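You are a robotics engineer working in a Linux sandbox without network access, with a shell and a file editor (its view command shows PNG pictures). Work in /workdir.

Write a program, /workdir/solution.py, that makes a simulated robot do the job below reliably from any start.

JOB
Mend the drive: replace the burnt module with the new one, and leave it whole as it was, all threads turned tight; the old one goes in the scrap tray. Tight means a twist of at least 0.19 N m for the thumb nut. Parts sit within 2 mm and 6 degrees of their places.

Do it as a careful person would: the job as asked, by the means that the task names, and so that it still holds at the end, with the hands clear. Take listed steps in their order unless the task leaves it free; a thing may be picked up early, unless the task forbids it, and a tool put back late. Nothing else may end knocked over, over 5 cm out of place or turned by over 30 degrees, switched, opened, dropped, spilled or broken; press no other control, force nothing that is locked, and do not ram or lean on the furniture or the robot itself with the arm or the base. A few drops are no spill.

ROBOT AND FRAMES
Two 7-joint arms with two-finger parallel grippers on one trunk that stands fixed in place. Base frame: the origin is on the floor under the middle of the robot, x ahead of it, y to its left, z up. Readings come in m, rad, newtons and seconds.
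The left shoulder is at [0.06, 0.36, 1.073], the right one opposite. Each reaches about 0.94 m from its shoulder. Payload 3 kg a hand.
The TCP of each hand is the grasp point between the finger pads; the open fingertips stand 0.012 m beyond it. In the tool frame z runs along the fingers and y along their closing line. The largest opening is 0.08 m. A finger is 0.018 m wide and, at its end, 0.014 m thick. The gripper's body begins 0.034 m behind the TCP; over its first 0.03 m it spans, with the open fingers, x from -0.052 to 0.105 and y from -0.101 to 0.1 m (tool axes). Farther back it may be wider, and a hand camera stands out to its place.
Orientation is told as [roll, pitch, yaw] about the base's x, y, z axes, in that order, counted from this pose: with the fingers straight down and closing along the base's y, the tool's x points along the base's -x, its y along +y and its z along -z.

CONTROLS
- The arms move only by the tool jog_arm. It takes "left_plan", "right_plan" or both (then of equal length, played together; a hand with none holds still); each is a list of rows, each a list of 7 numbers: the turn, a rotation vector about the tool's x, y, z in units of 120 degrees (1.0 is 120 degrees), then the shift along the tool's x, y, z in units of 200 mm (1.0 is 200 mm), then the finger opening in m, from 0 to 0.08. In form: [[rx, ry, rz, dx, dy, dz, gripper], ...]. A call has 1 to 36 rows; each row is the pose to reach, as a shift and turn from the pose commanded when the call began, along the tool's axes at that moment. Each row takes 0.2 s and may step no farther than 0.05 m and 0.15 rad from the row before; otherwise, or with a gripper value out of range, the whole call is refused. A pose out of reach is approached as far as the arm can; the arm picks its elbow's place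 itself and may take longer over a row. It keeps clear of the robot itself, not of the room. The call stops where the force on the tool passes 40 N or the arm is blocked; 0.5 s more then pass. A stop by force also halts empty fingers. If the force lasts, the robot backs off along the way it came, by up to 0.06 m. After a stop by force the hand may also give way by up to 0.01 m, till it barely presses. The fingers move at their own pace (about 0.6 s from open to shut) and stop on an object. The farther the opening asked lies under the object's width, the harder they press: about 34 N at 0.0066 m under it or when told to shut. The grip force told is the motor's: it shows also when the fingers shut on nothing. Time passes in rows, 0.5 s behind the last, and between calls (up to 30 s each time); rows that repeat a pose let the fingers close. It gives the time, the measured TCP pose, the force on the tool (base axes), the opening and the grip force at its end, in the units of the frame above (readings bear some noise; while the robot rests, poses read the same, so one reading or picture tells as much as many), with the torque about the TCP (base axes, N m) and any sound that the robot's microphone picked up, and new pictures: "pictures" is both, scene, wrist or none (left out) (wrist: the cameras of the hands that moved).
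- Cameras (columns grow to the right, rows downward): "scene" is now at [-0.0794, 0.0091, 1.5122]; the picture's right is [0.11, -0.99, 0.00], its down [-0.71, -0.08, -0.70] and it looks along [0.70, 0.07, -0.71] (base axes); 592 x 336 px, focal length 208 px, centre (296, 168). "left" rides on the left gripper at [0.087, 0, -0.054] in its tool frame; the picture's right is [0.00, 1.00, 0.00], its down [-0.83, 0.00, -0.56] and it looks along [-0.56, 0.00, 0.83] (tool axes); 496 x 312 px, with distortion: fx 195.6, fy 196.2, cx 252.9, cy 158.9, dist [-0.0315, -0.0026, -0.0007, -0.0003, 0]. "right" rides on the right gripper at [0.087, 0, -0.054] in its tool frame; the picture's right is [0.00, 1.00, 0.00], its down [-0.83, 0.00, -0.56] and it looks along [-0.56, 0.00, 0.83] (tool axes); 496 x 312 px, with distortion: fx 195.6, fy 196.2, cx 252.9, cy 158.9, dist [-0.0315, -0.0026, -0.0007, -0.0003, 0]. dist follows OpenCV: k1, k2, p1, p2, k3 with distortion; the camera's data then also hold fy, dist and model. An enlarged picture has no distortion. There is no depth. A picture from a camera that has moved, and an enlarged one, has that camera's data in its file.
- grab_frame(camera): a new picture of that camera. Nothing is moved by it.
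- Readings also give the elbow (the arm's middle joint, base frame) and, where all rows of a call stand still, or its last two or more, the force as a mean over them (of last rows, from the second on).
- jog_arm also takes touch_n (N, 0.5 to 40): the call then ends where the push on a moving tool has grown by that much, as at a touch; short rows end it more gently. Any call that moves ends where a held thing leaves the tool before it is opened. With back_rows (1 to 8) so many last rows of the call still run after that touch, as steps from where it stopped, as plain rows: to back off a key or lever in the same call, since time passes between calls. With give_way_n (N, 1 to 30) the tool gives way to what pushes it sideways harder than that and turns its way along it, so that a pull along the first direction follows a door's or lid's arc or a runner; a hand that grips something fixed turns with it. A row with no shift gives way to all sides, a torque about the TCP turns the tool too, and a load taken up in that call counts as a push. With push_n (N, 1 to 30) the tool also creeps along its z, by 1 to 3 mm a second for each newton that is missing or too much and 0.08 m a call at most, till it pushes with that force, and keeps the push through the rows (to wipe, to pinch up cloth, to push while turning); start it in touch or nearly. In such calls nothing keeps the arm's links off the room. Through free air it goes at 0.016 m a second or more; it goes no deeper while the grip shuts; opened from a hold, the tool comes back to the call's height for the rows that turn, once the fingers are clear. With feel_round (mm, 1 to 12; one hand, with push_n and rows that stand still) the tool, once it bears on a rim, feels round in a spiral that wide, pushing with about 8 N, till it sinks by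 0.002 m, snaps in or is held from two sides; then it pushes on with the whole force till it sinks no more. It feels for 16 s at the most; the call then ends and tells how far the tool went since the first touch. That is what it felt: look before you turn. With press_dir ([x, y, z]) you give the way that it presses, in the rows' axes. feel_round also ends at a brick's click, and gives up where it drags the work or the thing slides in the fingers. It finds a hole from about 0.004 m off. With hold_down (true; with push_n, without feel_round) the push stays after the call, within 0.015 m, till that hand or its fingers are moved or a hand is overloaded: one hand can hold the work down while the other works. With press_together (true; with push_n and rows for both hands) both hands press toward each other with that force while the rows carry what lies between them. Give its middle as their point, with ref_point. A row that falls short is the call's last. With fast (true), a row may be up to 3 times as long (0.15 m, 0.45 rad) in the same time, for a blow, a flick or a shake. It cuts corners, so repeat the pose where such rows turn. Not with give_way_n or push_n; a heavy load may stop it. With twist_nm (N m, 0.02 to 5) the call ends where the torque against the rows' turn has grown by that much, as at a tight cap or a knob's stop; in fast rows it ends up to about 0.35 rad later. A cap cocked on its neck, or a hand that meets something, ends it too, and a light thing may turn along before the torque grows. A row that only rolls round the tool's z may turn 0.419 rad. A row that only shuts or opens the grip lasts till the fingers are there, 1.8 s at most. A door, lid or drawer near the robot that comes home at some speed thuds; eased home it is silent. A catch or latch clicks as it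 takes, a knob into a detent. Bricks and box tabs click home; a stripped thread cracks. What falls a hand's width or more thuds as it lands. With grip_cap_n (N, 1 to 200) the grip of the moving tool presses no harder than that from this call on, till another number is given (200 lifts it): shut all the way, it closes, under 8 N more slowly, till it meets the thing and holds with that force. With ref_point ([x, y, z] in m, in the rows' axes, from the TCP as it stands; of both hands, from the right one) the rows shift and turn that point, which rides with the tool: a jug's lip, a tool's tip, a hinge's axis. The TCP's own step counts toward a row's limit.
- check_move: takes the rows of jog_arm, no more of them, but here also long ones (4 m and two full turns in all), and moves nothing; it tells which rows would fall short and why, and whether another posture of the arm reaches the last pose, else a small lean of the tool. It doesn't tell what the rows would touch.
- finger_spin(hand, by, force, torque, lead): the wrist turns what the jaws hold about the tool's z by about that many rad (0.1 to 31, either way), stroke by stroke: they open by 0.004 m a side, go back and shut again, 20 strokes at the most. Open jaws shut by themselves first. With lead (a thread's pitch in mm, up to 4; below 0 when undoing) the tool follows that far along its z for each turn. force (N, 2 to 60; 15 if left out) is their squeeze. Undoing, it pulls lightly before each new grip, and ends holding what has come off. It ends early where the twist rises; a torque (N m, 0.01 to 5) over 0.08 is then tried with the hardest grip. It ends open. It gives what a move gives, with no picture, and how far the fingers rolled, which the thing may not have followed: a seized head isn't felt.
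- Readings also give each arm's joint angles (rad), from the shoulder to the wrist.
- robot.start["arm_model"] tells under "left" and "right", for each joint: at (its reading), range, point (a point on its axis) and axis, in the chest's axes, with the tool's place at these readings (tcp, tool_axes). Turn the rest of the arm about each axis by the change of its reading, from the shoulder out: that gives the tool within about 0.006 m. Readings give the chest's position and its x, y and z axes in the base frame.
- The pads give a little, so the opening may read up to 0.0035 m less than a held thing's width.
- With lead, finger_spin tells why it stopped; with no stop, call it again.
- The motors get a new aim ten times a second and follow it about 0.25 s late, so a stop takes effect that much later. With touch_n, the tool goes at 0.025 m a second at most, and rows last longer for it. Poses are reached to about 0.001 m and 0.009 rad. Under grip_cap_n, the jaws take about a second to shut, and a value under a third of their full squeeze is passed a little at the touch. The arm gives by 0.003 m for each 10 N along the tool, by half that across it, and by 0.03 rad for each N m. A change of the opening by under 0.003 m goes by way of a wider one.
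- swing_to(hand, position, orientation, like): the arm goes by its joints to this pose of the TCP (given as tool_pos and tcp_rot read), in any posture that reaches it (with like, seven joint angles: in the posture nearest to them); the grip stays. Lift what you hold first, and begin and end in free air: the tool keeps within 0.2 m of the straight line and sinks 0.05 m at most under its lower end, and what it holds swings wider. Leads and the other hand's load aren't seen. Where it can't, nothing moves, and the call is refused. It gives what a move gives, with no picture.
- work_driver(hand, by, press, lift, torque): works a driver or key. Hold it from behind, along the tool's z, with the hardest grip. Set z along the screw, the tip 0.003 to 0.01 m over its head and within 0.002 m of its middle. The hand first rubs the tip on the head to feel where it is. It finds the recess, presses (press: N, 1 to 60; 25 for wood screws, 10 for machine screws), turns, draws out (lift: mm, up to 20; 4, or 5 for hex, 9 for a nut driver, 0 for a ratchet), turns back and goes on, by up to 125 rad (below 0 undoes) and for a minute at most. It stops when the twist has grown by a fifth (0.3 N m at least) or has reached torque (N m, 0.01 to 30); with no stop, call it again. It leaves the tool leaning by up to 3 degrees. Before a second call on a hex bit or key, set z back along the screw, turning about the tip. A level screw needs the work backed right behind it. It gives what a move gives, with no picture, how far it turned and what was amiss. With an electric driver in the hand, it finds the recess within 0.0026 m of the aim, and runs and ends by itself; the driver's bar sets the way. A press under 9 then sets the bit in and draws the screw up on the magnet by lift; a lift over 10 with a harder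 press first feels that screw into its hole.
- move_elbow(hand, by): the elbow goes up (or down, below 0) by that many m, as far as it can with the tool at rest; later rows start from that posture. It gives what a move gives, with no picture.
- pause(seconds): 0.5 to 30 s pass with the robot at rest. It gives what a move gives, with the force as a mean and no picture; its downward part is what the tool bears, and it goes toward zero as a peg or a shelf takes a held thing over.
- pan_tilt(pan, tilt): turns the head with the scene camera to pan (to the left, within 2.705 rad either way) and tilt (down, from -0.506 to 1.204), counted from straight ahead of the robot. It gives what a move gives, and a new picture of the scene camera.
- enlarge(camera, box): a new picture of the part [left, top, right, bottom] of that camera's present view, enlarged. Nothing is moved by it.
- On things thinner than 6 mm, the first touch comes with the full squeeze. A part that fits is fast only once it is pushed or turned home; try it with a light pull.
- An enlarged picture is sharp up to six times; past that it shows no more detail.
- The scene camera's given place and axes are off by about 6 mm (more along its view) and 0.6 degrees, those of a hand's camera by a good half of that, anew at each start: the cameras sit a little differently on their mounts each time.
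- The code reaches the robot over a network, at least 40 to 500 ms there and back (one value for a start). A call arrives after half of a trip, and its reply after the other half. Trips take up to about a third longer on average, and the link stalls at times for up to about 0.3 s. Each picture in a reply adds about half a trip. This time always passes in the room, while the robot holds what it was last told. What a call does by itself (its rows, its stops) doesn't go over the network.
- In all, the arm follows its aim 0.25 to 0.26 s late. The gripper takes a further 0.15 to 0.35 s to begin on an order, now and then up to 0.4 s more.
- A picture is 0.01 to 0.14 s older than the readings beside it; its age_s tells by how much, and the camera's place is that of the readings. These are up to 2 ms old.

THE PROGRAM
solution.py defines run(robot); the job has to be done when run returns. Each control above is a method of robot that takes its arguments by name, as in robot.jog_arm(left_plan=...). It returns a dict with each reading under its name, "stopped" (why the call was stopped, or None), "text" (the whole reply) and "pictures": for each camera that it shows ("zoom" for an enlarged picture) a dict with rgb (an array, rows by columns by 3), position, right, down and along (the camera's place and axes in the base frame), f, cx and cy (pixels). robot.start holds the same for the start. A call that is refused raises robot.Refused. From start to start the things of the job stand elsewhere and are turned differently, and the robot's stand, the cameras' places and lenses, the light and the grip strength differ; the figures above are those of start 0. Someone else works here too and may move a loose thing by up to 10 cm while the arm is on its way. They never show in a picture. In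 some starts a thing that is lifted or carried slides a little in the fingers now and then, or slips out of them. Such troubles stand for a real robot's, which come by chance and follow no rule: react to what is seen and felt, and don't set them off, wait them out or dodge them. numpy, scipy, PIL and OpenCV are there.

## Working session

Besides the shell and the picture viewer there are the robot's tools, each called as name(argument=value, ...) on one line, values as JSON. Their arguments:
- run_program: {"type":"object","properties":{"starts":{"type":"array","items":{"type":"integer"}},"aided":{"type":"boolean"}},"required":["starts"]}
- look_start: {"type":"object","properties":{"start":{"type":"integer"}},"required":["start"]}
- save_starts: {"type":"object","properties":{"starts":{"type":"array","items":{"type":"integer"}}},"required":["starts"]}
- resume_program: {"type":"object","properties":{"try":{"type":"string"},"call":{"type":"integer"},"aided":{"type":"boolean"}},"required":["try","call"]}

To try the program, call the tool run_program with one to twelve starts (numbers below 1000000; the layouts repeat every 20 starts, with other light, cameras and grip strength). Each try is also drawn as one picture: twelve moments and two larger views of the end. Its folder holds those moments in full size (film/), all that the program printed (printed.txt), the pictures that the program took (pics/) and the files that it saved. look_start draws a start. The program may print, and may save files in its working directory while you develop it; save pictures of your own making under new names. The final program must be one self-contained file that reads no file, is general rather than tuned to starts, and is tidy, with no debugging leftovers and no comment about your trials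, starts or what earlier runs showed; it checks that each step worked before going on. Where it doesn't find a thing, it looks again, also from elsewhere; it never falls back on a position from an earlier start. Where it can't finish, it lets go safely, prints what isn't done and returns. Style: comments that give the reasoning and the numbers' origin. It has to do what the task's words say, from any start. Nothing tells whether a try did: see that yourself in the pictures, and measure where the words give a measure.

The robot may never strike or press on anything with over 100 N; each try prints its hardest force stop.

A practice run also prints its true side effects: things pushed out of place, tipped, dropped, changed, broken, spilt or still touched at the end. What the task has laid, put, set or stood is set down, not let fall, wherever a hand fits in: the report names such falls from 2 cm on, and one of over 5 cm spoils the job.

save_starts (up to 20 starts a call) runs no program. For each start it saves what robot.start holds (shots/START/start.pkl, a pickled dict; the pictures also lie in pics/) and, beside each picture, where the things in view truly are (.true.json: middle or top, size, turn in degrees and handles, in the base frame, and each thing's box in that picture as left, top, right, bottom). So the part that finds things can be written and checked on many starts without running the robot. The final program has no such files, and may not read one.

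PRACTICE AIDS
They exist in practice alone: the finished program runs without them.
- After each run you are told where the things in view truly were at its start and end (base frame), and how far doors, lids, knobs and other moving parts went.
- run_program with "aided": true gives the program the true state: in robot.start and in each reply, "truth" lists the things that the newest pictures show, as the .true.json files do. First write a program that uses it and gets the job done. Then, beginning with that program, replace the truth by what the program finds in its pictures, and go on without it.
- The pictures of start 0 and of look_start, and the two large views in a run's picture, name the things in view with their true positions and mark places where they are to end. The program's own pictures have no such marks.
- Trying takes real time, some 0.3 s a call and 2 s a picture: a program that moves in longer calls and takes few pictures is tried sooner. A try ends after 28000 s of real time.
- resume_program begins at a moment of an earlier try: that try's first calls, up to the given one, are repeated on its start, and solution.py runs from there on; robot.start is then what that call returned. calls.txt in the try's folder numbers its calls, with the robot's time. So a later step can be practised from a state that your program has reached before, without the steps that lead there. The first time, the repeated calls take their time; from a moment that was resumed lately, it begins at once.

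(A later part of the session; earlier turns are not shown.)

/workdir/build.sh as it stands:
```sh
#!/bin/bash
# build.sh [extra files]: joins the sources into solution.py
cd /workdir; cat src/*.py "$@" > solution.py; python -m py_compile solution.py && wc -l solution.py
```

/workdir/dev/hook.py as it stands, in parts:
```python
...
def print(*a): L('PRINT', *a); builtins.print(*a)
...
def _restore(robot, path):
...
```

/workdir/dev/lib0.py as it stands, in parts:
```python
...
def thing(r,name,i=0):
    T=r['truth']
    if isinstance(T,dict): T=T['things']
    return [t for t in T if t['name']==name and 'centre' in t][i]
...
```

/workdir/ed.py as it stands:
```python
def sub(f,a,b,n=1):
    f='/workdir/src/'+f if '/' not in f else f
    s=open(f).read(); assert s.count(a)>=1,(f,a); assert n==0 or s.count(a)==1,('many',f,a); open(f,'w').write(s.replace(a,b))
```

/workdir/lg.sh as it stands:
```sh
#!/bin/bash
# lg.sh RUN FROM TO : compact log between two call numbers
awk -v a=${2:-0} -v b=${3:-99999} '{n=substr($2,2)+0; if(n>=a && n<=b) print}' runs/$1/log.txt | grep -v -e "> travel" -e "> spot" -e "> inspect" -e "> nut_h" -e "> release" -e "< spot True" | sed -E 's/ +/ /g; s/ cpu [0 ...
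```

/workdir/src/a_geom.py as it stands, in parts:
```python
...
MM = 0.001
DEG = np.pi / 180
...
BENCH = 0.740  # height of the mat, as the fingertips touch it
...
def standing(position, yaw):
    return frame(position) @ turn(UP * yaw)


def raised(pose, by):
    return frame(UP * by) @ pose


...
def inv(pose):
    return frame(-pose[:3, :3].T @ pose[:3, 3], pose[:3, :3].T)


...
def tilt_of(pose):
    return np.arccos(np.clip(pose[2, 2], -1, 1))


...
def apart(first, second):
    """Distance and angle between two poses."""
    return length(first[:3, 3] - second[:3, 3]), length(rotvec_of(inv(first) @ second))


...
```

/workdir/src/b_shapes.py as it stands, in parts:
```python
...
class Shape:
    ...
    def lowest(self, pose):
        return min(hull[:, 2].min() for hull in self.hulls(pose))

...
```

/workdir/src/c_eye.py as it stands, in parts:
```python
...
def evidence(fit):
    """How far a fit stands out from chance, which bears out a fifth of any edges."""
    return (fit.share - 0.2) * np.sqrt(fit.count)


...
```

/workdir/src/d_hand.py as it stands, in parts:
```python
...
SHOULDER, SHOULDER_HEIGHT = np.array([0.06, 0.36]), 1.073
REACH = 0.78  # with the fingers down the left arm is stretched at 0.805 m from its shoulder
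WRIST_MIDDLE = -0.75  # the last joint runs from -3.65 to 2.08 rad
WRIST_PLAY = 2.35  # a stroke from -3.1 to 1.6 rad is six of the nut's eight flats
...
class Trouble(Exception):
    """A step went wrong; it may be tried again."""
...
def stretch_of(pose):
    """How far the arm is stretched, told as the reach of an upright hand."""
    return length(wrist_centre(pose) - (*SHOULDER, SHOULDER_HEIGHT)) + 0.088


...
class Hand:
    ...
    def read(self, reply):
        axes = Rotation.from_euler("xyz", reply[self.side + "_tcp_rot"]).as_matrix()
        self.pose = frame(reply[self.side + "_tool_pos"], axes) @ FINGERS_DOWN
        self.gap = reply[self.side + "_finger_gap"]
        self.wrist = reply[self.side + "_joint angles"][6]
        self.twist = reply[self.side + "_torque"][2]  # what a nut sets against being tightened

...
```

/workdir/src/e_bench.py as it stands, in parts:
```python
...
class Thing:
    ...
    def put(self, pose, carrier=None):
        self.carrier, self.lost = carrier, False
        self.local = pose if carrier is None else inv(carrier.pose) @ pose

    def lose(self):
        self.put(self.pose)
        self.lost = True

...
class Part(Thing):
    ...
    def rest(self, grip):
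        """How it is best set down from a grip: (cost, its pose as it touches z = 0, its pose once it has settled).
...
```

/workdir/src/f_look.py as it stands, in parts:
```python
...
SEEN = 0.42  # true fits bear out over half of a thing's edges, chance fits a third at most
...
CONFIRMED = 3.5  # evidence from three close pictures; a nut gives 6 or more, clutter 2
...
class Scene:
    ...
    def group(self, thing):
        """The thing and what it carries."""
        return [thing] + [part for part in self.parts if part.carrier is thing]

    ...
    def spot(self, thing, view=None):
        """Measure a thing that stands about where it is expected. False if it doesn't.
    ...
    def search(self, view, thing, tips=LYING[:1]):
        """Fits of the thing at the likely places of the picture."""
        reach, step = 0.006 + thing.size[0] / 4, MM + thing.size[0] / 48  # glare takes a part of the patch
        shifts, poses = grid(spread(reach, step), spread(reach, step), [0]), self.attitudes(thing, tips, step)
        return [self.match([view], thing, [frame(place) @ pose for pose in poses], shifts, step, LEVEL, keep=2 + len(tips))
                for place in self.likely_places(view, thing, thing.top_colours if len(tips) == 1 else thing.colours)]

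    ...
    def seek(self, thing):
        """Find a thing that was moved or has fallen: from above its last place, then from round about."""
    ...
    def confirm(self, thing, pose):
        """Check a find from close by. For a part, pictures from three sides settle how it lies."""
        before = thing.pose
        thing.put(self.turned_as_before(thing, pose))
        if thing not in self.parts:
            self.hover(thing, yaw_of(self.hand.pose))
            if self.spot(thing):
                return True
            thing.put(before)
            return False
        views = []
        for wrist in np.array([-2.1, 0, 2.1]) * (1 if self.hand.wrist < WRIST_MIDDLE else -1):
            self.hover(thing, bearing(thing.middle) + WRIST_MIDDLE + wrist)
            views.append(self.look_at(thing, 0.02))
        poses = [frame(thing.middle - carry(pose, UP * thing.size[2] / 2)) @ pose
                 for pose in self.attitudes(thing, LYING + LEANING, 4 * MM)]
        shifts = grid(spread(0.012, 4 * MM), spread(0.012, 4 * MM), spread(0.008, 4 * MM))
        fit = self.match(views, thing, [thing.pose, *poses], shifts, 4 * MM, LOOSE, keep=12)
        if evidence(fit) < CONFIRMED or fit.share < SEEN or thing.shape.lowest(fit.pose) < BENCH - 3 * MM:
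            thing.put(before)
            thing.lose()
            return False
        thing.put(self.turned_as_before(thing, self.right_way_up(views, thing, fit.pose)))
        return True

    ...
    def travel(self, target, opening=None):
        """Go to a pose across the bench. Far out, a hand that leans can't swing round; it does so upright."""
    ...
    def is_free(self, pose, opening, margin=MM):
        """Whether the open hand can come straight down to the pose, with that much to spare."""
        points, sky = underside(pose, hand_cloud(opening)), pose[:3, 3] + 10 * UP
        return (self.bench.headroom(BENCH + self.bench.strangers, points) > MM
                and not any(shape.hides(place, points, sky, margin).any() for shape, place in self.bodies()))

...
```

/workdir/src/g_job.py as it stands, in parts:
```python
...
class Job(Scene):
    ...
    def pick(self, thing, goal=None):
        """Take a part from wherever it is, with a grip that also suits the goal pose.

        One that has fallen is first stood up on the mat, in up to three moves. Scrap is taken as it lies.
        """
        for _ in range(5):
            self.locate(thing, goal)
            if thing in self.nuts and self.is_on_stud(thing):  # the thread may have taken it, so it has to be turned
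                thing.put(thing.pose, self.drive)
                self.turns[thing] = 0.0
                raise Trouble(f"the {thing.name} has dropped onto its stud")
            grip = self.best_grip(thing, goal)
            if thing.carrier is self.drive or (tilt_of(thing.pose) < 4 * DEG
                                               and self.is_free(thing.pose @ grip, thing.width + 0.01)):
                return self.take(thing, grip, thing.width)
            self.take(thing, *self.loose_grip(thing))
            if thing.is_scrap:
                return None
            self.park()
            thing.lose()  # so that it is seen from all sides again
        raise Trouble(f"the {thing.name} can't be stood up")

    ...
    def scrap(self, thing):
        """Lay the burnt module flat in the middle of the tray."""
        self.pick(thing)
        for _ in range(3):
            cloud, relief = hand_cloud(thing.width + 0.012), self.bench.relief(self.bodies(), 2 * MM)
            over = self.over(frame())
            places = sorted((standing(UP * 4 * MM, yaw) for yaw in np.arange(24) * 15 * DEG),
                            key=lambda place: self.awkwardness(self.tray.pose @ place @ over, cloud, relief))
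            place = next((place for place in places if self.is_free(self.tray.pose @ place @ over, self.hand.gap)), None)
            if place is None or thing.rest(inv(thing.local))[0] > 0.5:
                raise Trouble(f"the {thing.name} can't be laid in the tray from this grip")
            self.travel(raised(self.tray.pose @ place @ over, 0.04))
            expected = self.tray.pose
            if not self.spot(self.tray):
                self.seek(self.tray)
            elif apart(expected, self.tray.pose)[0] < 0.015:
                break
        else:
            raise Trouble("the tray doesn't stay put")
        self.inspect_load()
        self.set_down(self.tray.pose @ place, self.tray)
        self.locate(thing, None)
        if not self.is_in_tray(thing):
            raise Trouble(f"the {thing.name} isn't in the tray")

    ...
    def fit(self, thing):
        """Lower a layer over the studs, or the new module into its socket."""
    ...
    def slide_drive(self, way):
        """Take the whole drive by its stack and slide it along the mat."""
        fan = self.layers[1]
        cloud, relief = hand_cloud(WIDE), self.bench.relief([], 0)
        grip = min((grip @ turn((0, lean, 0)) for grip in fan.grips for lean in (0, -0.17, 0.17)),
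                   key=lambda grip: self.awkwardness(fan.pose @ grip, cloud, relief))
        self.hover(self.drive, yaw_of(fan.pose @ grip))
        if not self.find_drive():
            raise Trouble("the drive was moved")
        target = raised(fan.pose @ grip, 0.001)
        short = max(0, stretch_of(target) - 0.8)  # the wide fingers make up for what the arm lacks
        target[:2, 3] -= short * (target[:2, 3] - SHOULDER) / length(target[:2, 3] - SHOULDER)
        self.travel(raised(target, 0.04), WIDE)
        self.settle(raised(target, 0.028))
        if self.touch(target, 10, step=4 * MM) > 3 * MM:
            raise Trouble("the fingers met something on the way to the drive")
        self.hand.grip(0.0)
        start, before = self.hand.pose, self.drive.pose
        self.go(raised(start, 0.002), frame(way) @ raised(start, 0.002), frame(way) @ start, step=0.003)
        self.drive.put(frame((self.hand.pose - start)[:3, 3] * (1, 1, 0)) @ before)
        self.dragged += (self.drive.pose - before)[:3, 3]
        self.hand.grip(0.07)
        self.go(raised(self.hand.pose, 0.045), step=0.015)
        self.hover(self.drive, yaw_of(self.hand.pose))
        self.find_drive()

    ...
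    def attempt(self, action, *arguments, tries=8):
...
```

```bash
cd /workdir; for r in 209 11; do grep -n -e "INJECT" -e "fit fan" -e "> seek" -e "< confirm" -e "> set_aside fan" -e "< loose" runs/044_start$r/log.txt | cut -c1-170 | head -30; done; n=$(grep "> fit fan" runs/044_start209/log.txt | head -1 | awk '{print substr($2,2)}'); ./lg.sh 044_start209 $n $((n+45)) | cut -c1-200
```

```text
184: 286.3 #99 > set_aside fan
410: 473.5 #204 > fit fan
411: 473.5 #204   INJECT move fan 0.092 (890.4 212.4 740.0 y-152.3 t0.0)
420: 477.9 #206     > seek fan
443: 519.6 #215       < confirm True (798.1 199.3 740.2 y30.6 t0.4) ERR [0.1 0.3 0.7] y-0.4 tilt 0
541: 626.9 #267     INJECT move first nut 0.041 (589.6 -19.8 740.0 y57.4 t0.0)
550: 631.1 #269       > seek first nut
575: 661.5 #278         < confirm True (578.4 19.1 740.2 y57.0 t1.6) ERR [-0.4  0.   0.7] y-18.0 tilt 0
85: 124.3 #43       INJECT drop first nut (507.2 20.8 806.0 y40.3 t0.4)
96: 129.9 #47       > seek first nut
124: 155.7 #56         < confirm True (489.4 70.0 739.8 y39.9 t0.4) ERR [ 0.4 -0.   0.3] y-16.1 tilt 0
196: 264.6 #102       INJECT drop second nut (724.2 87.1 777.9 y42.6 t0.3)
207: 270.1 #106       > seek second nut
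235: 295.2 #115         < confirm True (723.4 86.3 739.9 y43.0 t0.2) ERR [ 0.4 -0.7  0.4] y-22.0 tilt 0
294: 342.5 #143 > set_aside fan
390: 407.5 #188   INJECT move scrap tray 0.086 (554.9 -225.7 740.0 y-18.9 t0.0)
396: 412.7 #190   > seek scrap tray
406: 418.7 #194     < confirm True (560.9 -137.9 740.0 y-12.8 t0.0) ERR [-0.1  1.1  0.5] y0.2 tilt 0
428: 429.9 #203   INJECT move new module 0.066 (404.4 -124.9 748.0 y-61.8 t0.0)
435: 435.1 #205     > seek new module
457: 462.4 #214       < confirm True (355.0 -74.1 748.0 y-53.6 t0.8) ERR [ 0.  -0.1 -0. ] y0.4 tilt 0
556: 541.0 #267 > fit fan
565: 544.5 #269     > seek fan
588: 582.1 #278       < confirm True (810.6 150.5 740.2 y60.0 t0.2) ERR [-0.4 -0.5  0.7] y-0.0 tilt 0
844: 820.0 #407       INJECT drop second nut (634.6 81.7 848.2 y61.7 t0.9)
855: 825.5 #411       > seek second nut
880: 851.8 #420         < confirm True (710.7 68.0 744.2 y54.7 t41.8) ERR [-0.3 -0.  -0.2] y-19.3 tilt 42
882: 851.8 #420       < loose (702.5 67.7 759.7 y175.9 t169.5) lean -10 w 24.5 rest 0.00 cpu 0.4
910: 882.4 #436       > seek second nut
933: 904.7 #445         < confirm True (780.3 150.3 739.8 y153.1 t0.2) ERR [0.3 0.2 0.3] y-0.9 tilt 0
955: 926.5 #457       > seek second nut
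979: 950.3 #466         < confirm True (780.3 149.8 739.8 y175.1 t0.1) ERR [ 0.3 -0.2  0.3] y22.1 tilt 0
473.5 #204 match m066_204_drive 0.57 n1101 e12.3 (704.1 80.5 740.0 y-149.4 t0.0) ERR [0.1 0.5 0.] y-0.4 tilt 0
473.5 #204 match m067_204_heat_sink 0.55 n426 e7.2 (703.7 80.5 774.0 y-149.4 t0.0) ERR [-0.3 0.5 0.] y-0.4 tilt 0
473.5 #204 > fit fan
473.5 #204 INJECT move fan 0.092 (890.4 212.4 740.0 y-152.3 t0.0)
473.5 #204 > pick fan
477.9 #205 jog n7 rz0.05 d [-178.6 60.7 77.9] g80.0 -> [826.1 223.6 805.] j7 0.64 gap 79.5 F [1.5, -0.1, 0.4] Tz -0.02 
477.9 #206 match m068_206_fan 0.03 n391 e-3.4 (890.7 226.2 740.0 y-143.8 t0.0) ERR [92.7 27.2 0.5] y5.2 tilt 0
477.9 #206 match m069_206_fan 0.04 n398 e-3.2 (870.0 244.2 740.0 y-135.7 t0.0) ERR [72. 45.2 0.5] y13.3 tilt 0
477.9 #206 match m070_206_fan 0.04 n381 e-3.0 (865.6 248.6 740.0 y-135.1 t0.0) ERR [67.6 49.6 0.5] y13.9 tilt 0
477.9 #206 < spot False (890.4 212.4 740.0 y-152.3 t0.0) ERR [92.4 13.4 0.5] y-3.3 tilt 0
477.9 #206 > seek fan
482.9 #207 jog n12 rz1.22 d [-10.2 11.6 -134.7] g80.0 -> [831.6 238.8 938.7] j7 -0.53 gap 79.5 F [0.4, 1.2, -0.9] Tz -0.01 
482.9 #208 match m071_208_drive 0.55 n1187 e12.2 (703.3 79.7 740.0 y-149.7 t0.0) ERR [-0.7 -0.3 0.] y-0.7 tilt 0
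482.9 #208 match m072_208_fan 0.60 n345 e7.5 (797.9 199.6 740.0 y30.8 t0.0) ERR [-0.1 0.6 0.5] y-0.2 tilt 0
482.9 #208 match m073_208_fan 0.29 n162 e1.1 (841.1 360.5 765.0 y-134.7 t90.0) ERR [37.8 166.7 18.] y14.3 tilt 0
482.9 #208 match m074_208_fan 0.30 n376 e1.8 (698.5 144.9 785.0 y-151.4 t90.0) ERR [-103.1 -47.5 38.] y-2.4 tilt 0
482.9 #208 match m075_208_fan 0.29 n269 e1.5 (656.2 93.1 772.3 y-149.8 t180.0) ERR [-141.8 -105.9 17.8] y-0.8 tilt 0
482.9 #208 match m076_208_fan 0.30 n276 e1.7 (888.4 291.6 765.0 y134.3 t90.0) ERR [95.7 97.8 18.] y-76.7 tilt 0
482.9 #209 match m077_209_fan 0.00 n411 e-4.1 (891.7 213.3 740.6 y-152.2 t2.2) ERR [93.9 14.1 1.1] y-3.2 tilt 0
482.9 #209 match m078_209_fan 0.66 n308 e8.1 (797.9 199.3 755.0 y-149.3 t180.0) ERR [-0.1 0.3 0.5] y-0.3 tilt 0
482.9 #209 match m079_209_fan 0.18 n317 e-0.4 (909.3 270.4 765.0 y134.3 t90.0) ERR [116.6 76.7 18.] y-76.7 tilt 0
482.9 #209 match m080_209_fan 0.22 n66 e0.2 (947.0 262.6 821.8 y-17.0 t90.0) ERR [146.8 56.4 74.8] y-48.0 tilt 0
482.9 #209 > confirm fan
508.6 #210 jog n17 rz-1.81 d [-0.8 -51.6 133.9] g80.0 -> [797.7 199. 805.3] j7 1.22 gap 79.5 F [-0.5, -0.1, -0.4] Tz 0.0 
514.1 #212 jog n19 rz2.10 d [0.3 0.1 0.5] g80.0 -> [797.4 199. 804.7] j7 -0.70 gap 79.5 F [0.3, -0.4, 0.2] Tz -0.02 
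519.6 #214 jog n19 rz2.10 d [-0.2 0.6 -0.3] g80.0 -> [797.8 199.6 805.2] j7 -2.66 gap 79.5 F [0.0, 0.6, 0.0] Tz 0.02 
519.6 #215 match m081_215_fan 0.62 n1225 e14.6 (798.1 199.3 740.2 y-149.4 t0.4) ERR [0.1 0.3 0.7] y-0.4 tilt 0
519.6 #215 < confirm True (798.1 199.3 740.2 y30.6 t0.4) ERR [0.1 0.3 0.7] y-0.4 tilt 0
519.6 #215 > take fan
546.4 #216 jog n6 rz-0.51 d [0.2 0.6 20.5] g64.0 -> [798. 199.2 784.] j7 -2.19 gap 63.4 F [-1.3, -1.3, 0.1] Tz -0.03 
547.5 #217 jog n1 rz-0.00 d [0.2 0.1 9.6] g64.0 -> [798.2 198.6 775.1] j7 -2.18 gap 63.4 F [-0.4, 0.9, -0.4] Tz 0.0 
548.7 #218 jog n1 rz0.00 d [0.3 -0.6 0.7] g64.0 -> [798.3 199.5 773.9] j7 -2.18 gap 63.4 F [0.3, 0.1, 0.7] Tz -0.01 
550.6 #219 jog n5 rz0.00 d [-0.2 0.3 19.2] g64.0 {'touch_n': 10} -> [798.7 199.8 754.4] j7 -2.19 gap 63.4 F [0.6, -1.1, 0.2] Tz 0.0 
551.8 #220 jog n1 rz-0.01 d [-0.7 0.2 -0.3] g64.0 -> [798.4 198.9 754.6] j7 -2.18 gap 63.4 F [0.0, 0.6, 0.0] Tz 0.0 
553.0 #221 jog n1 rz0.00 d [-0. -0.4 -0.1] g64.0 -> [797.5 199. 755.4] j7 -2.18 gap 63.4 F [1.0, -0.5, 0.6] Tz 0.04 
554.1 #222 jog n1 rz0.00 d [0.7 0.1 0.7] g64.0 -> [798.2 199.7 753.8] j7 -2.18 gap 63.4 F [-0.5, 0.1, 0.9] Tz 0.0 
556.1 #223 jog n1 rz0.00 d [0. 0. 0.] g0.0 -> [798.3 199.7 753.8] j7 -2.18 gap 49.2 F [-0.6, 0.0, -0.2] Tz -0.01 
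556.1 #223 > lift
557.9 #224 jog n4 rz0.00 d [-0.1 -0.2 -17.] g0.0 {'touch_n': 8} -> [797.9 199.8 771.5] j7 -2.18 gap 49.2 F [-0.1, -0.1, -0.3] Tz -0.02 
557.9 #225 match m082_225_fan 0.65 n369 e8.6 (796.3 198.7 756.7 y30.8 t0.3) ERR [-0.7 -0.3 -0.8] y-0.2 tilt 0
557.9 #225 < held True fan tool off grip [2. -0.3 -0.1] [0.5 0.1 0.1] ERR [-0.7 -0.3 -0.8] y-0.2 tilt 0
565.1 #226 jog n26 rz-2.90 d [-134.6 50.7 -92.4] g0.0 -> [707.7 87.4 864.8] j7 0.69 gap 49.2 F [0.5, -1.1, 0.0] Tz 0.0 
566.8 #227 jog n4 rz-0.24 d [8.4 -7. 0.8] g0.0 -> [702.5 77.7 863.8] j7 0.93 gap 49.2 F [-0.2, 0.4, -0.1] Tz -0.04 
566.8 #227 > line_up
566.8 #228 match m083_228_fan 0.65 n355 e8.5 (704.5 79.0 849.3 y-149.8 t0.2) ERR [1.5 1. -0.2] y0.2 tilt 1
566.8 #228 < held True fan tool off grip [2.3 -0.2 -0.2] [0.4 0.1 -0.] ERR [1.5 1. -0.2] y0.2 tilt 1
566.8 #229 match m084_229_drive 0.58 n840 e11.1 (704.2 80.3 740.0 y-149.5 t0.0) ERR [0.2 0.3 0.] y-0.5 tilt 0
570.6 #230 jog n2 rz-0.01 d [-0.4 1.3 11.8] g0.0 -> [702.7 79.3 851.2] j7 0.93 gap 49.2 F [-0.3, 0.3, -0.7] Tz 0.02 
571.8 #231 jog n1 rz0.00 d [0.5 -0.1 -1.] g0.0 -> [701.5 79.2 852.5] j7 0.94 gap 49.2 F [-0.3, 0.0, -0.3] Tz 0.01 
573.0 #232 jog n1 rz0.00 d [-0.6 -0.6 0.3] g0.0 -> [702.3 78.2 852.2] j7 0.94 gap 49.2 F [0.3, -0.4, 0.3] Tz 0.02 
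574.1 #233 jog n1 rz0.00 d [-0.4 0.7 2.] g0.0 -> [702.5 79.1 850.9] j7 0.92 gap 49.2 F [-0.2, -0.2, -0.3] Tz 0.03 
575.3 #234 jog n1 rz-0.01 d [0.2 0. 0.7] g0.0 -> [702.7 79.4 849.8] j7 0.94 gap 49.2 F [-0.6, -0.1, -1.0] Tz 0.03 
577.3 #235 jog n5 rz0.00 d [0.5 -0.2 6.6] g0.0 {'touch_n': 10} -> [702.4 79.3 844.2] j7 0.93 gap 49.2 F [3.1, 2.3, 0.4] Tz -0.03 
579.8 #236 jog n8 rz0.00 d [0.1 0.1 31.5] g0.0 {'touch_n': 12} -> [702.5 79.7 812.4] j7 0.93 gap 49.2 F [2.6, 1.2, 1.3] Tz 0.02 
581.2 #237 jog n2 rz-0.00 d [0.5 -0.5 1.2] g0.0 {'touch_n': 6} -> [702.6 79.6 812.] j7 0.93 gap 49.2 F [3.3, 3.9, 2.1] Tz -0.02 
583.5 #238 jog n1 rz0.00 d [0. 0. 0.] g60.2 -> [702.6 79.6 812.] j7 0.93 gap 60.3 F [0.8, 0.5, -0.1] Tz 0.01 
585.2 #239 jog n4 rz-0.00 d [0. -0.1 -30.] g60.2 -> [701.2 77.9 840.3] j7 0.94 gap 60.3 F [-0.6, 0.3, 0.4] Tz 0.02 
585.2 #239 > check_seated fan
586.8 #240 jog n3 rz-0.00 d [-3.8 0.4 -42.5] g80.0 -> [704.9 80.4 883.6] j7 0.93 gap 80.3 F [-1.0, -0.2, -0.6] Tz 0.0 
586.8 #241 match m085_241_drive 0.58 n1082 e12.6 (704.0 80.5 740.0 y-149.5 t0.0) ERR [-0. 0.5 0.] y-0.5 tilt 0
586.8 #241 match m086_241_fan 0.59 n368 e7.4 (703.5 80.3 798.0 y-149.6 t0.0) ERR [0.5 0.3 0.5] y-0.6 tilt 0
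586.8 #241 > fit finger guard
586.8 #241 > pick finger guard
591.0 #242 jog n7 rz-0.00 d [58.1 125.9 84.] g80.0 -> [590.4 159.6 799.2] j7 0.88 gap 80.3 F [-0.1, -0.4, -0.1] Tz -0.02 
591.0 #243 match m087_243_finger_guard 0.78 n488 e12.9 (589.9 159.2 740.0 y-149.4 t0.0) ERR [-0.1 0.2 0.] y-0.4 tilt 0
591.0 #243 > take finger guard
593.4 #244 jog n2 rz-0.00 d [0.8 0. 19.9] g64.0 -> [589.5 159.3 779.1] j7 0.88 gap 63.8 F [-0.2, 0.1, -0.3] Tz -0.01 
594.7 #245 jog n2 rz-0.00 d [-0.3 -0.3 10.1] g64.0 -> [590.9 159.4 769.4] j7 0.87 gap 63.8 F [-0.5, -0.2, -0.5] Tz -0.01 
595.9 #246 jog n1 rz-0.00 d [1. 0.4 0.4] g64.0 -> [589.5 159.7 768.3] j7 0.87 gap 63.8 F [0.6, 0.1, 0.6] Tz 0.01 
597.0 #247 jog n1 rz0.01 d [-0.1 -0.6 -0.7] g64.0 -> [589.8 158.4 769.7] j7 0.88 gap 63.8 F [-0.6, 0.1, -0.1] Tz -0.03 
598.9 #248 jog n5 rz-0.00 d [-0.5 0.7 16.2] g64.0 {'touch_n': 10} -> [589.8 159.2 753.6] j7 0.87 gap 63.8 F [-0.2, -0.5, 0.2] Tz -0.03 
601.0 #249 jog n1 rz0.00 d [0. 0. 0.] g0.0 -> [589.9 159.1 753.9] j7 0.87 gap 49.2 F [0.2, -0.3, -0.5] Tz 0.03 
601.0 #249 > lift
```

```bash
cd /workdir; ./lg.sh 044_start11 143 168 | grep -e "set_down" -e "held" -e TOUCH | cut -c1-200;  ./lg.sh 044_start11 267 282 | cut -c1-200; cat runs/044_start11/printed.txt | head; ls runs/044_start11 | grep -v "^m[0-9]" | head -30
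```

```text
357.5 #155 < held True fan tool off grip [-0.2 0. -0.3] [-0. 0.2 0.2] ERR [-0.5 -0.5 0.3] y0.3 tilt 0
360.9 #157 < held True fan tool off grip [-0.3 -0. -0.2] [-0. 0.2 0.2] ERR [0.2 0.1 -0.2] y0.4 tilt 0
360.9 #157 > set_down
364.6 #158 jog n12 rz-0.00 d [-0.2 -0.1 22.3] g0.0 {'touch_n': 5} -> [730.1 140.9 755.] j7 -1.52 gap 49.3 F [0.5, 0.6, -0.1] Tz -0.04 TOUCH12ged by as muc 
541.0 #267 match m103_267_drive 0.67 n1185 e16.3 (598.1 70.8 740.0 y-161.5 t0.0) ERR [0.1 -0.2 0.] y0.5 tilt 0
541.0 #267 match m104_267_heat_sink 0.67 n420 e9.7 (598.4 71.1 774.0 y-161.8 t0.0) ERR [0.4 0.1 0.] y0.2 tilt 0
541.0 #267 > fit fan
541.0 #267 > pick fan
544.5 #268 jog n8 rz-0.79 d [147.2 -23.6 77.4] g80.0 -> [731.3 140.1 805.9] j7 -1.42 gap 79.8 F [-0.1, 0.0, -0.9] Tz 0.04 
544.5 #269 match m105_269_fan 0.01 n391 e-3.7 (750.6 147.2 740.0 y-121.3 t0.0) ERR [-60.4 -3.8 0.5] y-1.3 tilt 0
544.5 #269 match m106_269_fan 0.09 n411 e-2.2 (770.6 126.3 740.0 y-128.8 t0.0) ERR [-40.4 -24.7 0.5] y-8.8 tilt 0
544.5 #269 match m107_269_fan 0.09 n411 e-2.2 (770.6 126.2 740.0 y-128.8 t0.0) ERR [-40.4 -24.8 0.5] y-8.8 tilt 0
544.5 #269 < spot False (730.2 141.2 740.0 y-116.6 t0.0) ERR [-80.8 -9.8 0.5] y3.4 tilt 0
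544.5 #269 > seek fan
548.3 #270 jog n11 rz-1.16 d [13.7 -28.8 -134.] g80.0 -> [710.9 165.1 940.3] j7 -0.44 gap 79.8 F [0.1, 0.1, 0.2] Tz -0.01 
548.3 #271 match m108_271_drive 0.60 n1141 e13.4 (598.2 70.1 740.0 y-161.7 t0.0) ERR [0.2 -0.9 0.] y0.3 tilt 0
548.3 #271 match m109_271_fan 0.71 n291 e8.7 (810.7 150.7 740.0 y60.0 t0.0) ERR [-0.3 -0.3 0.5] y0.0 tilt 0
548.3 #271 match m110_271_fan 0.33 n112 e1.4 (548.0 -177.6 755.0 y178.1 t180.0) ERR [-263. -328.6 0.5] y-61.9 tilt 0
548.3 #271 match m111_271_fan 0.31 n108 e1.2 (551.0 -177.2 755.0 y-4.5 t180.0) ERR [-260. -328.2 0.5] y-64.5 tilt 0
548.3 #271 match m112_271_fan 0.29 n162 e1.2 (534.8 -127.9 759.0 y-102.0 t180.0) ERR [-276.2 -278.9 4.5] y18.0 tilt 0
548.3 #271 match m113_271_fan 0.35 n145 e1.8 (590.5 -141.1 759.0 y-105.7 t180.0) ERR [-220.5 -292.1 4.5] y14.3 tilt 0
548.3 #272 match m114_272_fan 0.00 n412 e-4.1 (739.4 141.0 740.5 y-116.5 t1.9) ERR [-71.5 -9.7 1.] y3.5 tilt 0
548.3 #272 match m115_272_fan 0.79 n349 e11.1 (810.9 150.5 755.0 y-119.9 t180.0) ERR [-0.1 -0.5 0.5] y0.1 tilt 0
548.3 #272 match m116_272_fan 0.18 n225 e-0.3 (651.3 155.2 784.0 y-162.2 t90.0) ERR [-166.8 1.9 37.] y-42.2 tilt 0
548.3 #272 match m117_272_fan 0.32 n267 e2.0 (648.0 110.4 765.0 y108.6 t90.0) ERR [-155.9 -38.2 18.] y48.6 tilt 0
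548.3 #272 > confirm fan
572.9 #273 jog n17 rz-1.90 d [-74.4 67.8 135.1] g80.0 -> [810.4 150.9 804.2] j7 1.30 gap 79.8 F [0.4, 0.5, -0.5] Tz 0.0 
577.5 #275 jog n19 rz2.10 d [-0. -0.3 -0.7] g80.0 -> [810.7 150.7 804.8] j7 -0.68 gap 79.8 F [-0.8, -0.3, -0.4] Tz -0.01 
582.1 #277 jog n19 rz2.10 d [0.4 0.2 -0.3] g80.0 -> [811.1 150.6 804.7] j7 -2.68 gap 79.8 F [-0.4, -0.3, -0.9] Tz -0.01 
582.1 #278 match m118_278_fan 0.78 n1186 e20.1 (810.6 150.5 740.2 y-120.0 t0.2) ERR [-0.4 -0.5 0.7] y-0.0 tilt 0
582.1 #278 < confirm True (810.6 150.5 740.2 y60.0 t0.2) ERR [-0.4 -0.5 0.7] y-0.0 tilt 0
582.1 #278 > take fan
615.6 #279 jog n24 rz-2.82 d [-0.5 -0.1 13.8] g64.0 -> [810.9 151. 792.2] j7 0.01 gap 63.6 F [-0.2, -0.4, 0.0] Tz 0.01 
619.0 #280 jog n13 rz-1.41 d [0.1 -0.6 7.9] g64.0 -> [809.9 150.2 783.4] j7 1.33 gap 63.6 F [0.9, 0.3, 0.4] Tz 0.03 
619.8 #281 jog n1 rz0.00 d [-0.6 -0.6 9.1] g64.0 -> [810.9 150.7 774.9] j7 1.32 gap 63.6 F [0.1, 0.6, -0.8] Tz 0.04 
621.6 #282 jog n6 rz-0.00 d [0.4 -0. 20.2] g64.0 {'touch_n': 10} -> [810.7 149.9 753.1] j7 1.32 gap 63.6 F [0.6, 0.1, -0.1] Tz 0.02 
Trying again, as the first nut slipped out of the fingers.
Trying again, as the second nut slipped out of the fingers.
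Trying again, as the second nut slipped out of the fingers.
Trying again, as the second nut slipped out of the fingers.
The drive is mended, both nuts are tight and the burnt module lies in the scrap tray.
calls.txt
cases.pkl
film
film.png
log.txt
pics
printed.txt
solution.py
state_12.pkl
state_127.pkl
state_143.pkl
state_160.pkl
state_176.pkl
state_203.pkl
state_242.pkl
state_267.pkl
state_303.pkl
state_331.pkl
state_392.pkl
state_524.pkl
state_70.pkl
```

```bash
cd /workdir; cat > /tmp/e2.py <<'EOF'
from ed import sub
sub('f_look.py', '''        if evidence(fit) < CONFIRMED or fit.share < SEEN or thing.shape.lowest(fit.pose) < BENCH - 3 * MM:
            thing.put(before)
            thing.lose()
''', '''        thing.put(before)
        if evidence(fit) < CONFIRMED or fit.share < SEEN or thing.shape.lowest(fit.pose) < BENCH - 3 * MM:
            thing.lose()
''')
sub('d_hand.py', '''REACH = 0.78  # with the fingers down the left arm is stretched at 0.805 m from its shoulder
''', '''STRETCHED = 0.80  # with the fingers down the left arm ends at 0.805 m from its shoulder
REACH = 0.78  # up to here it moves freely
''')
sub('g_job.py', "short = max(0, stretch_of(target) - 0.8)", "short = max(0, stretch_of(target) - STRETCHED)")
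sub('g_job.py', '''        One that has fallen is first stood up on the mat, in up to three moves. Scrap is taken as it lies.
''', '''        One that has fallen or lies far out is first stood up on the mat nearby, in up to three moves.
        Scrap is taken as it lies.
''')
sub('g_job.py', '''            if thing.carrier is self.drive or (tilt_of(thing.pose) < 4 * DEG
                                               and self.is_free(thing.pose @ grip, thing.width + 0.01)):
''', '''            is_handy = tilt_of(thing.pose) < 4 * DEG and stretch_of(thing.pose @ grip) < STRETCHED
            if thing.carrier is self.drive or (is_handy and self.is_free(thing.pose @ grip, thing.width + 0.01)):
''')
sub('g_job.py', '''            if place is None or thing.rest(inv(thing.local))[0] > 0.5:
                raise Trouble(f"the {thing.name} can't be laid in the tray from this grip")
            self.travel(raised(self.tray.pose @ place @ over, 0.04))
            expected = self.tray.pose
            if not self.spot(self.tray):
                self.seek(self.tray)
            elif apart(expected, self.tray.pose)[0] < 0.015:
                break
        else:
            raise Trouble("the tray doesn't stay put")
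''', '''            if thing.rest(inv(thing.local))[0] > 0.5:
                raise Trouble(f"the {thing.name} can't be laid flat from this grip")
            expected = self.tray.pose
            if place is not None:
                self.travel(raised(expected @ place @ over, 0.04))
            if place is None or not self.spot(self.tray):
                self.seek(self.tray)
            elif apart(expected, self.tray.pose)[0] < 0.015:
                break
        else:
            raise Trouble("the hand doesn't get into the tray")
''')
EOF
PYTHONPATH=. python /tmp/e2.py; cat dev/x_tw3.py | head -30; ls runs/044_start14/state*; sed -n 190,200p runs/044_start14/calls.txt | cut -c1-120
```

```text
_ANG = {}
def _yaws(job, tag):
    job.look_at(job.drive)
    L('SWEEP yaws', tag, [(t['centre'], t['yaw'], t['tilt']) for t in _S['truth'].get('thumb nut', [])], 'drive', [(t['centre'], t['yaw']) for t in _S['truth'].get('motor drive', [])])
def _turn(job, nut, step, most, tag, stop=0.6):
    P = 4.5 * MM
    job.straddle(nut, WRIST_MIDDLE + np.sign(step) * WRIST_PLAY); out = []; done = 0; end = False
    while not end:
        job.find_flats(WRIST_MIDDLE); job.hand.grip(0.0); job.hand.advance(P); gap = job.hand.gap; tw = 0
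        while abs(job.hand.wrist - step - WRIST_MIDDLE) < WRIST_PLAY + 0.15 or (job.hand.wrist - WRIST_MIDDLE) * step > 0:
            a = step if tw < 0.3 or step < 0 else step / 2.5
            job.hand.roll(a, 0.0, PITCH); r = _S['last']; done += abs(a); _ANG[nut.name] = _ANG.get(nut.name, 0) + a; tw = job.hand.twist
            out.append('%.2f:%.2f/%.0f/%.1f' % (_ANG[nut.name], tw, r['left_ft_force'][2], job.hand.gap * 1e3))
            if done > most or (step > 0 and (tw > stop or job.hand.gap > gap + 0.0008)): end = True; break
        job.hand.advance(-P); nut.put(standing(nut.pose[:3, 3], yaw_of(job.hand.pose)), job.drive)
        if not end: job.hand.roll(-np.sign(step) * STROKE, NUT_OPEN); out.append('|')
    L('SWEEP', tag, nut.name, ' '.join(out))
    job.hand.grip(NUT_OPEN); job.go(raised(job.hand.pose, 0.04), step=0.01, opening=0.06); _yaws(job, tag)
def _press(job, thing, force=25):
    top = carry(thing.pose, UP * thing.size[2]); yaw = yaw_of(job.hand.pose)
    if thing is job.new: target = thing.pose @ min(thing.grips, key=lambda g: abs(wrap(yaw_of(thing.pose @ g) - yaw))); target = frame(top + (target[:3, 3] - carry(target, (0, 0, 0.012))) - 0.008 * np.array([np.cos(yaw_of(target)), np.sin(yaw_of(target)), 0]), target[:3, :3])
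    else: target = tool(top + UP * 0.012, yaw)
    if thing is job.new:
        job.travel(backed(target, 0.03, 0.03), 0.0); job.go(backed(target, 0.002, 0.01), step=0.01)
    else: job.travel(raised(target, 0.02), 0.0)
    job.touch(raised(target, -0.004), 4, step=2 * MM); out = []
    for k in range(7):
        job.hand.advance(1.5 * MM); r = _S['last']; out.append('%.1f/%.0f' % (job.hand.pose[2, 3] * 1e3, r['left_ft_force'][2]))
runs/044_start14/state_102.pkl
runs/044_start14/state_118.pkl
runs/044_start14/state_12.pkl
runs/044_start14/state_133.pkl
runs/044_start14/state_154.pkl
runs/044_start14/state_179.pkl
runs/044_start14/state_49.pkl
runs/044_start14/state_85.pkl
190 412.3 s jog_arm
191 412.6 s enlarge
192 415.9 s jog_arm
193 417.4 s jog_arm
194 419.0 s jog_arm
195 420.5 s jog_arm
196 422.1 s jog_arm
197 425.5 s jog_arm
198 425.8 s grab_frame
199 438.6 s enlarge
200 454.5 s jog_arm
```

```bash
cd /workdir; cp runs/044_start14/state_179.pkl /workdir/v/s14_179.pkl; cat > dev/x2.py <<'EOF'


def _run(robot):
    job = _restore(robot, '/workdir/v/s14_179.pkl')
    job.hand.opening = 0.035
    sink = job.layers[0]; sink.put(standing((0.7624, 0.1664, 0.8498), -123.7 * DEG)); sink.lose()
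    job.attempt(job.fit, sink)
    job.attempt(job.withdraw)
EOF
tail -12 dev/x_tw3.py | cut -c1-200; ./build.sh dev/hook.py dev/x2.py
```

```text
    _turn(job, b, 0.15, 6, '4 B on')
    _turn(job, a, 0.15, 6, '5 A again')
    _turn(job, b, -0.3, 4, '6 B undo')
    _turn(job, a, -0.3, 4, '7 A undo')
    _press(job, job.layers[2])
    _turn(job, a, 0.2, 3, '8 A part')
    _turn(job, b, 0.2, 3, '9 B part')
    _turn(job, a, 0.1, 4, '10 A')
    _turn(job, b, 0.1, 4, '11 B')
    job.withdraw()

_STATES = {428: '/workdir/runs/030_start1/state_stack_230.pkl', 504: '/workdir/runs/030_start4/state_stack_246.pkl'}
2002 solution.py
```

resume_program(try="044_start14", call=196, aided=true)

```text
start 14: the program ran to its end; ended at 558 s after 47 calls; force stops 0; side effects: none; picture: runs/045_start14/film.png
truly, at the start (base frame, m): motor drive middle [0.765, 0.198, 0.787], turned -125.0 degrees; new module middle [0.481, 0.014, 0.755], turned -54.0 degrees; drive heat sink middle [0.765, 0.198, 0.786], turned -125.0 degrees; drive fan middle [0.765, 0.198, 0.805], turned -125.0 degrees; finger guard middle [0.765, 0.198, 0.818], turned -125.0 degrees; thumb nut middle [0.786, 0.227, 0.83], turned -125.0 degrees; thumb nut middle [0.745, 0.168, 0.83], turned -125.0 degrees; scrap tray top [0.677, -0.028, 0.744], turned -62.0 degrees; spares plate middle [0.481, 0.014, 0.744], turned -144.0 degrees; scrap tray middle [0.677, -0.028, 0.752], turned -62.0 degrees
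truly, at the end (base frame, m): motor drive middle [0.766, 0.199, 0.787], turned -124.0 degrees; new module middle [0.765, 0.199, 0.767], turned -123.0 degrees; drive heat sink middle [0.918, 0.155, 0.752], turned -65.0 degrees; drive fan middle [0.66, 0.26, 0.747], turned -169.0 degrees; finger guard middle [0.611, 0.158, 0.745], turned -124.0 degrees; thumb nut middle [0.809, 0.329, 0.747], turned 100.0 degrees; thumb nut middle [0.669, 0.098, 0.747], turned 101.0 degrees; burnt module middle [0.679, -0.028, 0.751], turned -62.0 degrees; scrap tray top [0.677, -0.028, 0.744], turned -62.0 degrees; mini reel middle [0.989, 0.285, 0.793], turned -135.0 degrees; mini reel middle [1.013, 0.309, 0.793], turned -135.0 degrees; placer nozzle middle [0.938, 0.371, 0.769], turned -135.0 degrees; reel stand middle [1.003, 0.343, 0.751], turned -135.0 degrees; mini reel middle [1.037, 0.333, 0.793], turned -135.0 degrees; mini reel middle [1.061, 0.357, 0.793], turned -135.0 degrees; placer nozzle middle [0.975, 0.408, 0.769], turned -135.0 degrees
Trying again, as the arm was stopped: the pose is out of reach.
Trying again, as the arm was stopped: the pose is out of reach.
Trying again, as the arm was stopped: the pose is out of reach.
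Trying again, as the arm was stopped: the pose is out of reach.
Trying again, as the arm was stopped: the pose is out of reach.
Trying again, as the arm was stopped: the pose is out of reach.
Trying again, as the arm was stopped: the pose is out of reach.
CRASH n.py", line 1161, in go
    raise Trouble(f"the arm was stopped: {stopped}")
<run_path>.Trouble: the arm was stopped: the pose is out of reach

The above exception was the direct cause of the following exception:

Traceback (most recent call last):
  File "solution.py", line 1993, in run
    try: _run(_Robot(robot))
         ~~~~^^^^^^^^^^^^^^^
  File "solution.py", line 2001, in _run
    job.attempt(job.fit, sink)
    ~~~~~~~~~~~^^^^^^^^^^^^^^^
  File "solution.py", line 1844, in attempt
    raise Trouble(trouble) from trouble
<run_path>.Trouble: the arm was stopped: the pose is out of reach
```

```bash
cd /workdir; ./lg.sh 045_start14 0 30 | grep -v "match m" | cut -c1-200 | head -60
```

```text
0.0 #0 > fit heat sink
0.0 #0 > pick heat sink
0.0 #0 > seek heat sink
425.5 #1 jog n13 rz-1.33 d [7.4 -28.2 -29.3] g35.0 -> [742.6 188. 940.1] j7 -0.44 gap 34.6 F [-1.0, -0.4, -0.5] Tz 0.02 
425.5 #3 > confirm heat sink
453.1 #4 jog n19 rz-1.88 d [-58.5 50. 125.8] g80.0 -> [816.4 179.3 812.8] j7 1.30 gap 79.9 F [-0.2, 0.4, -0.3] Tz -0.02 
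458.6 #6 jog n21 rz2.10 d [-0.4 -2.1 -0.6] g80.0 -> [820.7 177.7 815.2] j7 -0.69 gap 79.9 F [-0.7, -0.6, -0.4] Tz -0.02 
463.9 #8 jog n20 rz2.10 d [1.7 -1.1 0.8] g80.0 -> [819.2 178.2 814.1] j7 -2.68 gap 79.9 F [-0.6, -0.2, -0.3] Tz -0.01 
463.9 #9 < confirm True (919.2 154.3 740.1 y-64.6 t1.8) ERR [0.8 -0.7 0.1] y0.4 tilt 0
463.9 #9 > loose_grip heat sink
463.9 #9 < loose (909.7 172.8 762.5 y-64.6 t145.0) lean 35 w 50.0 rest 0.00
463.9 #9 > take heat sink
484.5 #10 jog n2 rz0.00 d [-0.1 -0. -0.] g80.0 -> [819.2 178.3 814.2] j7 -2.68 gap 79.9 F [0.5, 0.4, 1.1] Tz 0.0 
489.3 #11 jog n20 rz-2.02 d [2.6 -13.9 -18.6] g80.0 -> [820.6 193. 833.] j7 -0.77 gap 79.9 F [0.6, -0.1, -0.2] Tz 0.03 
491.5 #12 jog n7 rz0.01 d [-56.6 72. 38.3] g64.0 -> [899.3 175.8 800.8] j7 -1.13 gap 64.2 F [-0.7, 0.5, 0.1] Tz -0.01 
491.5 #12 !! TROUBLE the arm was stopped: the pose is out of reach
491.5 #12 PRINT Trying again, as the arm was stopped: the pose is out of reach.
491.5 #12 > recover
492.7 #13 jog n1 rz0.00 d [0. 0. 0.] g74.2 -> [899.7 175. 800.8] j7 -1.13 gap 73.9 F [0.2, -0.4, -0.1] Tz 0.01 
494.3 #14 jog n4 rz-0.00 d [-15.8 0.9 -25.5] g74.2 -> [900.9 175.2 829.2] j7 -1.14 gap 73.9 F [-0.6, -0.6, 0.4] Tz 0.01 
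494.3 #14 > fit heat sink
494.3 #14 > pick heat sink
496.6 #15 jog n7 rz-0.01 d [29.6 -72.8 -25.] g80.0 -> [819.2 178.8 833.7] j7 -0.81 gap 80.1 F [0.1, -0.5, 0.5] Tz -0.01 
496.6 #16 > loose_grip heat sink
496.6 #16 < loose (915.1 161.8 762.6 y-65.0 t145.0) lean 35 w 50.0 rest 0.00
496.6 #16 > take heat sink
500.7 #17 jog n7 rz0.02 d [-56.2 79.7 39.8] g64.0 -> [891.9 165.1 806.6] j7 -1.09 gap 63.8 F [-0.4, -0.6, 0.2] Tz -0.02 
500.7 #17 !! TROUBLE the arm was stopped: the pose is out of reach
500.7 #17 PRINT Trying again, as the arm was stopped: the pose is out of reach.
500.7 #17 > recover
501.9 #18 jog n1 rz0.00 d [0. 0. 0.] g73.8 -> [891.7 165. 804.8] j7 -1.09 gap 74.1 F [-0.2, -1.0, 0.5] Tz 0.02 
503.5 #19 jog n4 rz0.00 d [-13.6 0.6 -26.8] g73.8 -> [889.8 165.2 834.4] j7 -1.08 gap 74.1 F [0.7, 0.3, -0.2] Tz -0.02 
503.5 #19 > fit heat sink
503.5 #19 > pick heat sink
505.3 #20 jog n5 rz-0.01 d [37.4 -59.2 -18.6] g80.0 -> [817.9 178.7 832.6] j7 -0.83 gap 80.2 F [0.4, 0.2, -0.4] Tz 0.03 
505.3 #21 > loose_grip heat sink
505.3 #21 < loose (919.7 151.3 762.8 y-64.9 t145.0) lean 35 w 50.0 rest 0.00
505.3 #21 > take heat sink
509.8 #22 jog n9 rz0.00 d [-67.6 80.9 39.1] g64.0 -> [886.7 160.6 810.3] j7 -1.04 gap 64.2 F [-0.5, 0.3, -0.3] Tz 0.0 
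509.8 #22 !! TROUBLE the arm was stopped: the pose is out of reach
509.8 #22 PRINT Trying again, as the arm was stopped: the pose is out of reach.
509.8 #22 > recover
511.2 #23 jog n1 rz0.00 d [0. 0. 0.] g74.2 -> [886.9 160.8 810.3] j7 -1.04 gap 73.7 F [0.1, 0.8, 0.9] Tz 0.0 
512.8 #24 jog n4 rz0.00 d [-11.9 0.6 -27.5] g74.2 -> [887. 160.4 840.5] j7 -1.03 gap 73.7 F [0.6, -0.4, 0.0] Tz 0.01 
512.8 #24 > fit heat sink
512.8 #24 > pick heat sink
514.6 #25 jog n5 rz0.00 d [43.3 -54.2 -14.6] g80.0 -> [818.8 178.6 835.5] j7 -0.83 gap 80.1 F [0.1, -0.2, -0.1] Tz 0.02 
514.6 #26 > loose_grip heat sink
514.6 #26 < loose (904.8 183.3 758.7 y-64.9 t150.0) lean 30 w 50.0 rest 0.00
514.6 #26 > take heat sink
519.2 #27 jog n7 rz0.00 d [-31.6 80.3 41.4] g64.0 -> [893.3 183.6 801.8] j7 -1.10 gap 64.0 F [0.6, 0.9, -0.2] Tz 0.02 
519.2 #27 !! TROUBLE the arm was stopped: the pose is out of reach
519.2 #27 PRINT Trying again, as the arm was stopped: the pose is out of reach.
519.2 #27 > recover
520.6 #28 jog n1 rz0.00 d [0. 0. 0.] g74.0 -> [893.2 183.1 801.8] j7 -1.10 gap 73.8 F [0.5, 0.3, -0.1] Tz 0.0 
522.2 #29 jog n4 rz-0.00 d [-13.1 0.7 -27.] g74.0 -> [893.4 183.2 831.] j7 -1.08 gap 73.8 F [-0.1, 0.5, -0.1] Tz -0.04 
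522.2 #29 > fit heat sink
522.2 #29 > pick heat sink
524.2 #30 jog n6 rz-0.00 d [23.2 -69.7 -15.2] g80.0 -> [817.7 178.6 833.3] j7 -0.82 gap 80.0 F [0.2, -0.7, 1.4] Tz 0.02 
File "solution.py", line 1841, in attempt
```

```bash
cd /workdir; cat > /tmp/mv.py <<'EOF'
import glob,re,numpy as np
for f in sorted(glob.glob('runs/0[34]*/log.txt')):
    L=open(f).read().split('\n'); recent={}
    for i,l in enumerate(L):
        m=re.search(r'< spot False \(([-\d. ]+) y',l)
        if not m: continue
        ctx='\n'.join(L[max(0,i-14):i])
        if 'INJECT' in ctx or 'TROUBLE' in ctx: continue
        a=np.array(m.group(1).split(),float)
        nm=re.search(r'match m\d+_\d+_(\w+)',L[i-1]); 
        for l2 in L[i:i+200]:
            m2=re.search(r'< confirm True \(([-\d. ]+) y',l2)
            if m2:
                b=np.array(m2.group(1).split(),float)
                if np.linalg.norm(a-b)>12: print(f.split('/')[1],l.split()[1],nm and nm.group(1),a,b,'moved %.0f'%np.linalg.norm(a-b),'reach %.0f -> %.0f'%(np.hypot(a[0]-60,a[1]-360),np.hypot(b[0]-60,b[1]-360)))
                break
EOF
python /tmp/mv.py; ls -d runs/0[34]*| wc -l; grep -l "slipped" runs/04[01]*/printed.txt | xargs grep -h "Trying"
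```

```text
033_start1 #102 first_nut [520.4 199.8 740. ] [502.8 276.  740.3] moved 78 reach 487 -> 451
035_start2 #162 first_nut [590.7  79.7 740. ] [664.1  42.1 739.5] moved 82 reach 600 -> 683
038_start35 #292 finger_guard [670.4 130.  740. ] [659.3 142.  740.2] moved 16 reach 652 -> 638
038_start39 #336 finger_guard [580.2 -50.4 740. ] [570.8 -40.9 739.8] moved 13 reach 663 -> 649
040_start109 #178 heat_sink [720.9 269.3 740. ] [772.6 274.9 739.5] moved 52 reach 667 -> 718
040_start117 #272 first_nut [689.7 -20.5 740. ] [615.3 -11.2 739.6] moved 75 reach 736 -> 668
041_start123 #281 first_nut [670.2  42.  740. ] [608.7  85.9 739.9] moved 76 reach 688 -> 613
041_start124 #327 second_nut [761.  340.6 740. ] [799.5 272.  740. ] moved 79 reach 701 -> 745
041_start133 #195 heat_sink [730.7 329.8 740. ] [738.5 391.2 740.1] moved 62 reach 671 -> 679
042_start18 #123 drive [680.3 113.5 740. ] [692.1  92.2 740. ] moved 24 reach 667 -> 686
042_start19 #166 drive [760.6  55.3 740. ] [800.3  43.3 740. ] moved 41 reach 764 -> 805
044_start11 #269 fan [730.2 141.2 740. ] [810.6 150.5 740.2] moved 81 reach 705 -> 779
044_start216 #205 heat_sink [610.8 289.9 740. ] [620.5 373.6 740.3] moved 84 reach 555 -> 561
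85
Trying again, as the second nut slipped out of the fingers.
Trying again, as the second nut slipped out of the fingers.
Trying again, as the new module slipped out of the fingers.
Trying again, as the second nut slipped out of the fingers.
Trying again, as something is in the way under the second nut.
Trying again, as the second nut slipped out of the fingers.
Trying again, as the arm was stopped: stopped in row 9 (left hand): the force on the tool passed its limit at 40 N (the readings are from after the stop); the commanded pose is now the measured one.
Trying again, as the fingers met something on the way to the second nut.
Trying again, as the arm was stopped: stopped in row 2 (left hand): the arm was blocked; the commanded pose is now the measured one.
Trying again, as the arm was stopped: stopped in row 10 (left hand): the arm was blocked (forearm on something outside); the commanded pose is now the measured one.
Trying again, as the new module slipped out of the fingers.
Trying again, as the burnt module slipped out of the fingers.
Trying again, as the fan slipped out of the fingers.
Trying again, as the first nut slipped out of the fingers.
Trying again, as the second nut slipped out of the fingers.
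Trying again, as the heat sink slipped out of the fingers.
```

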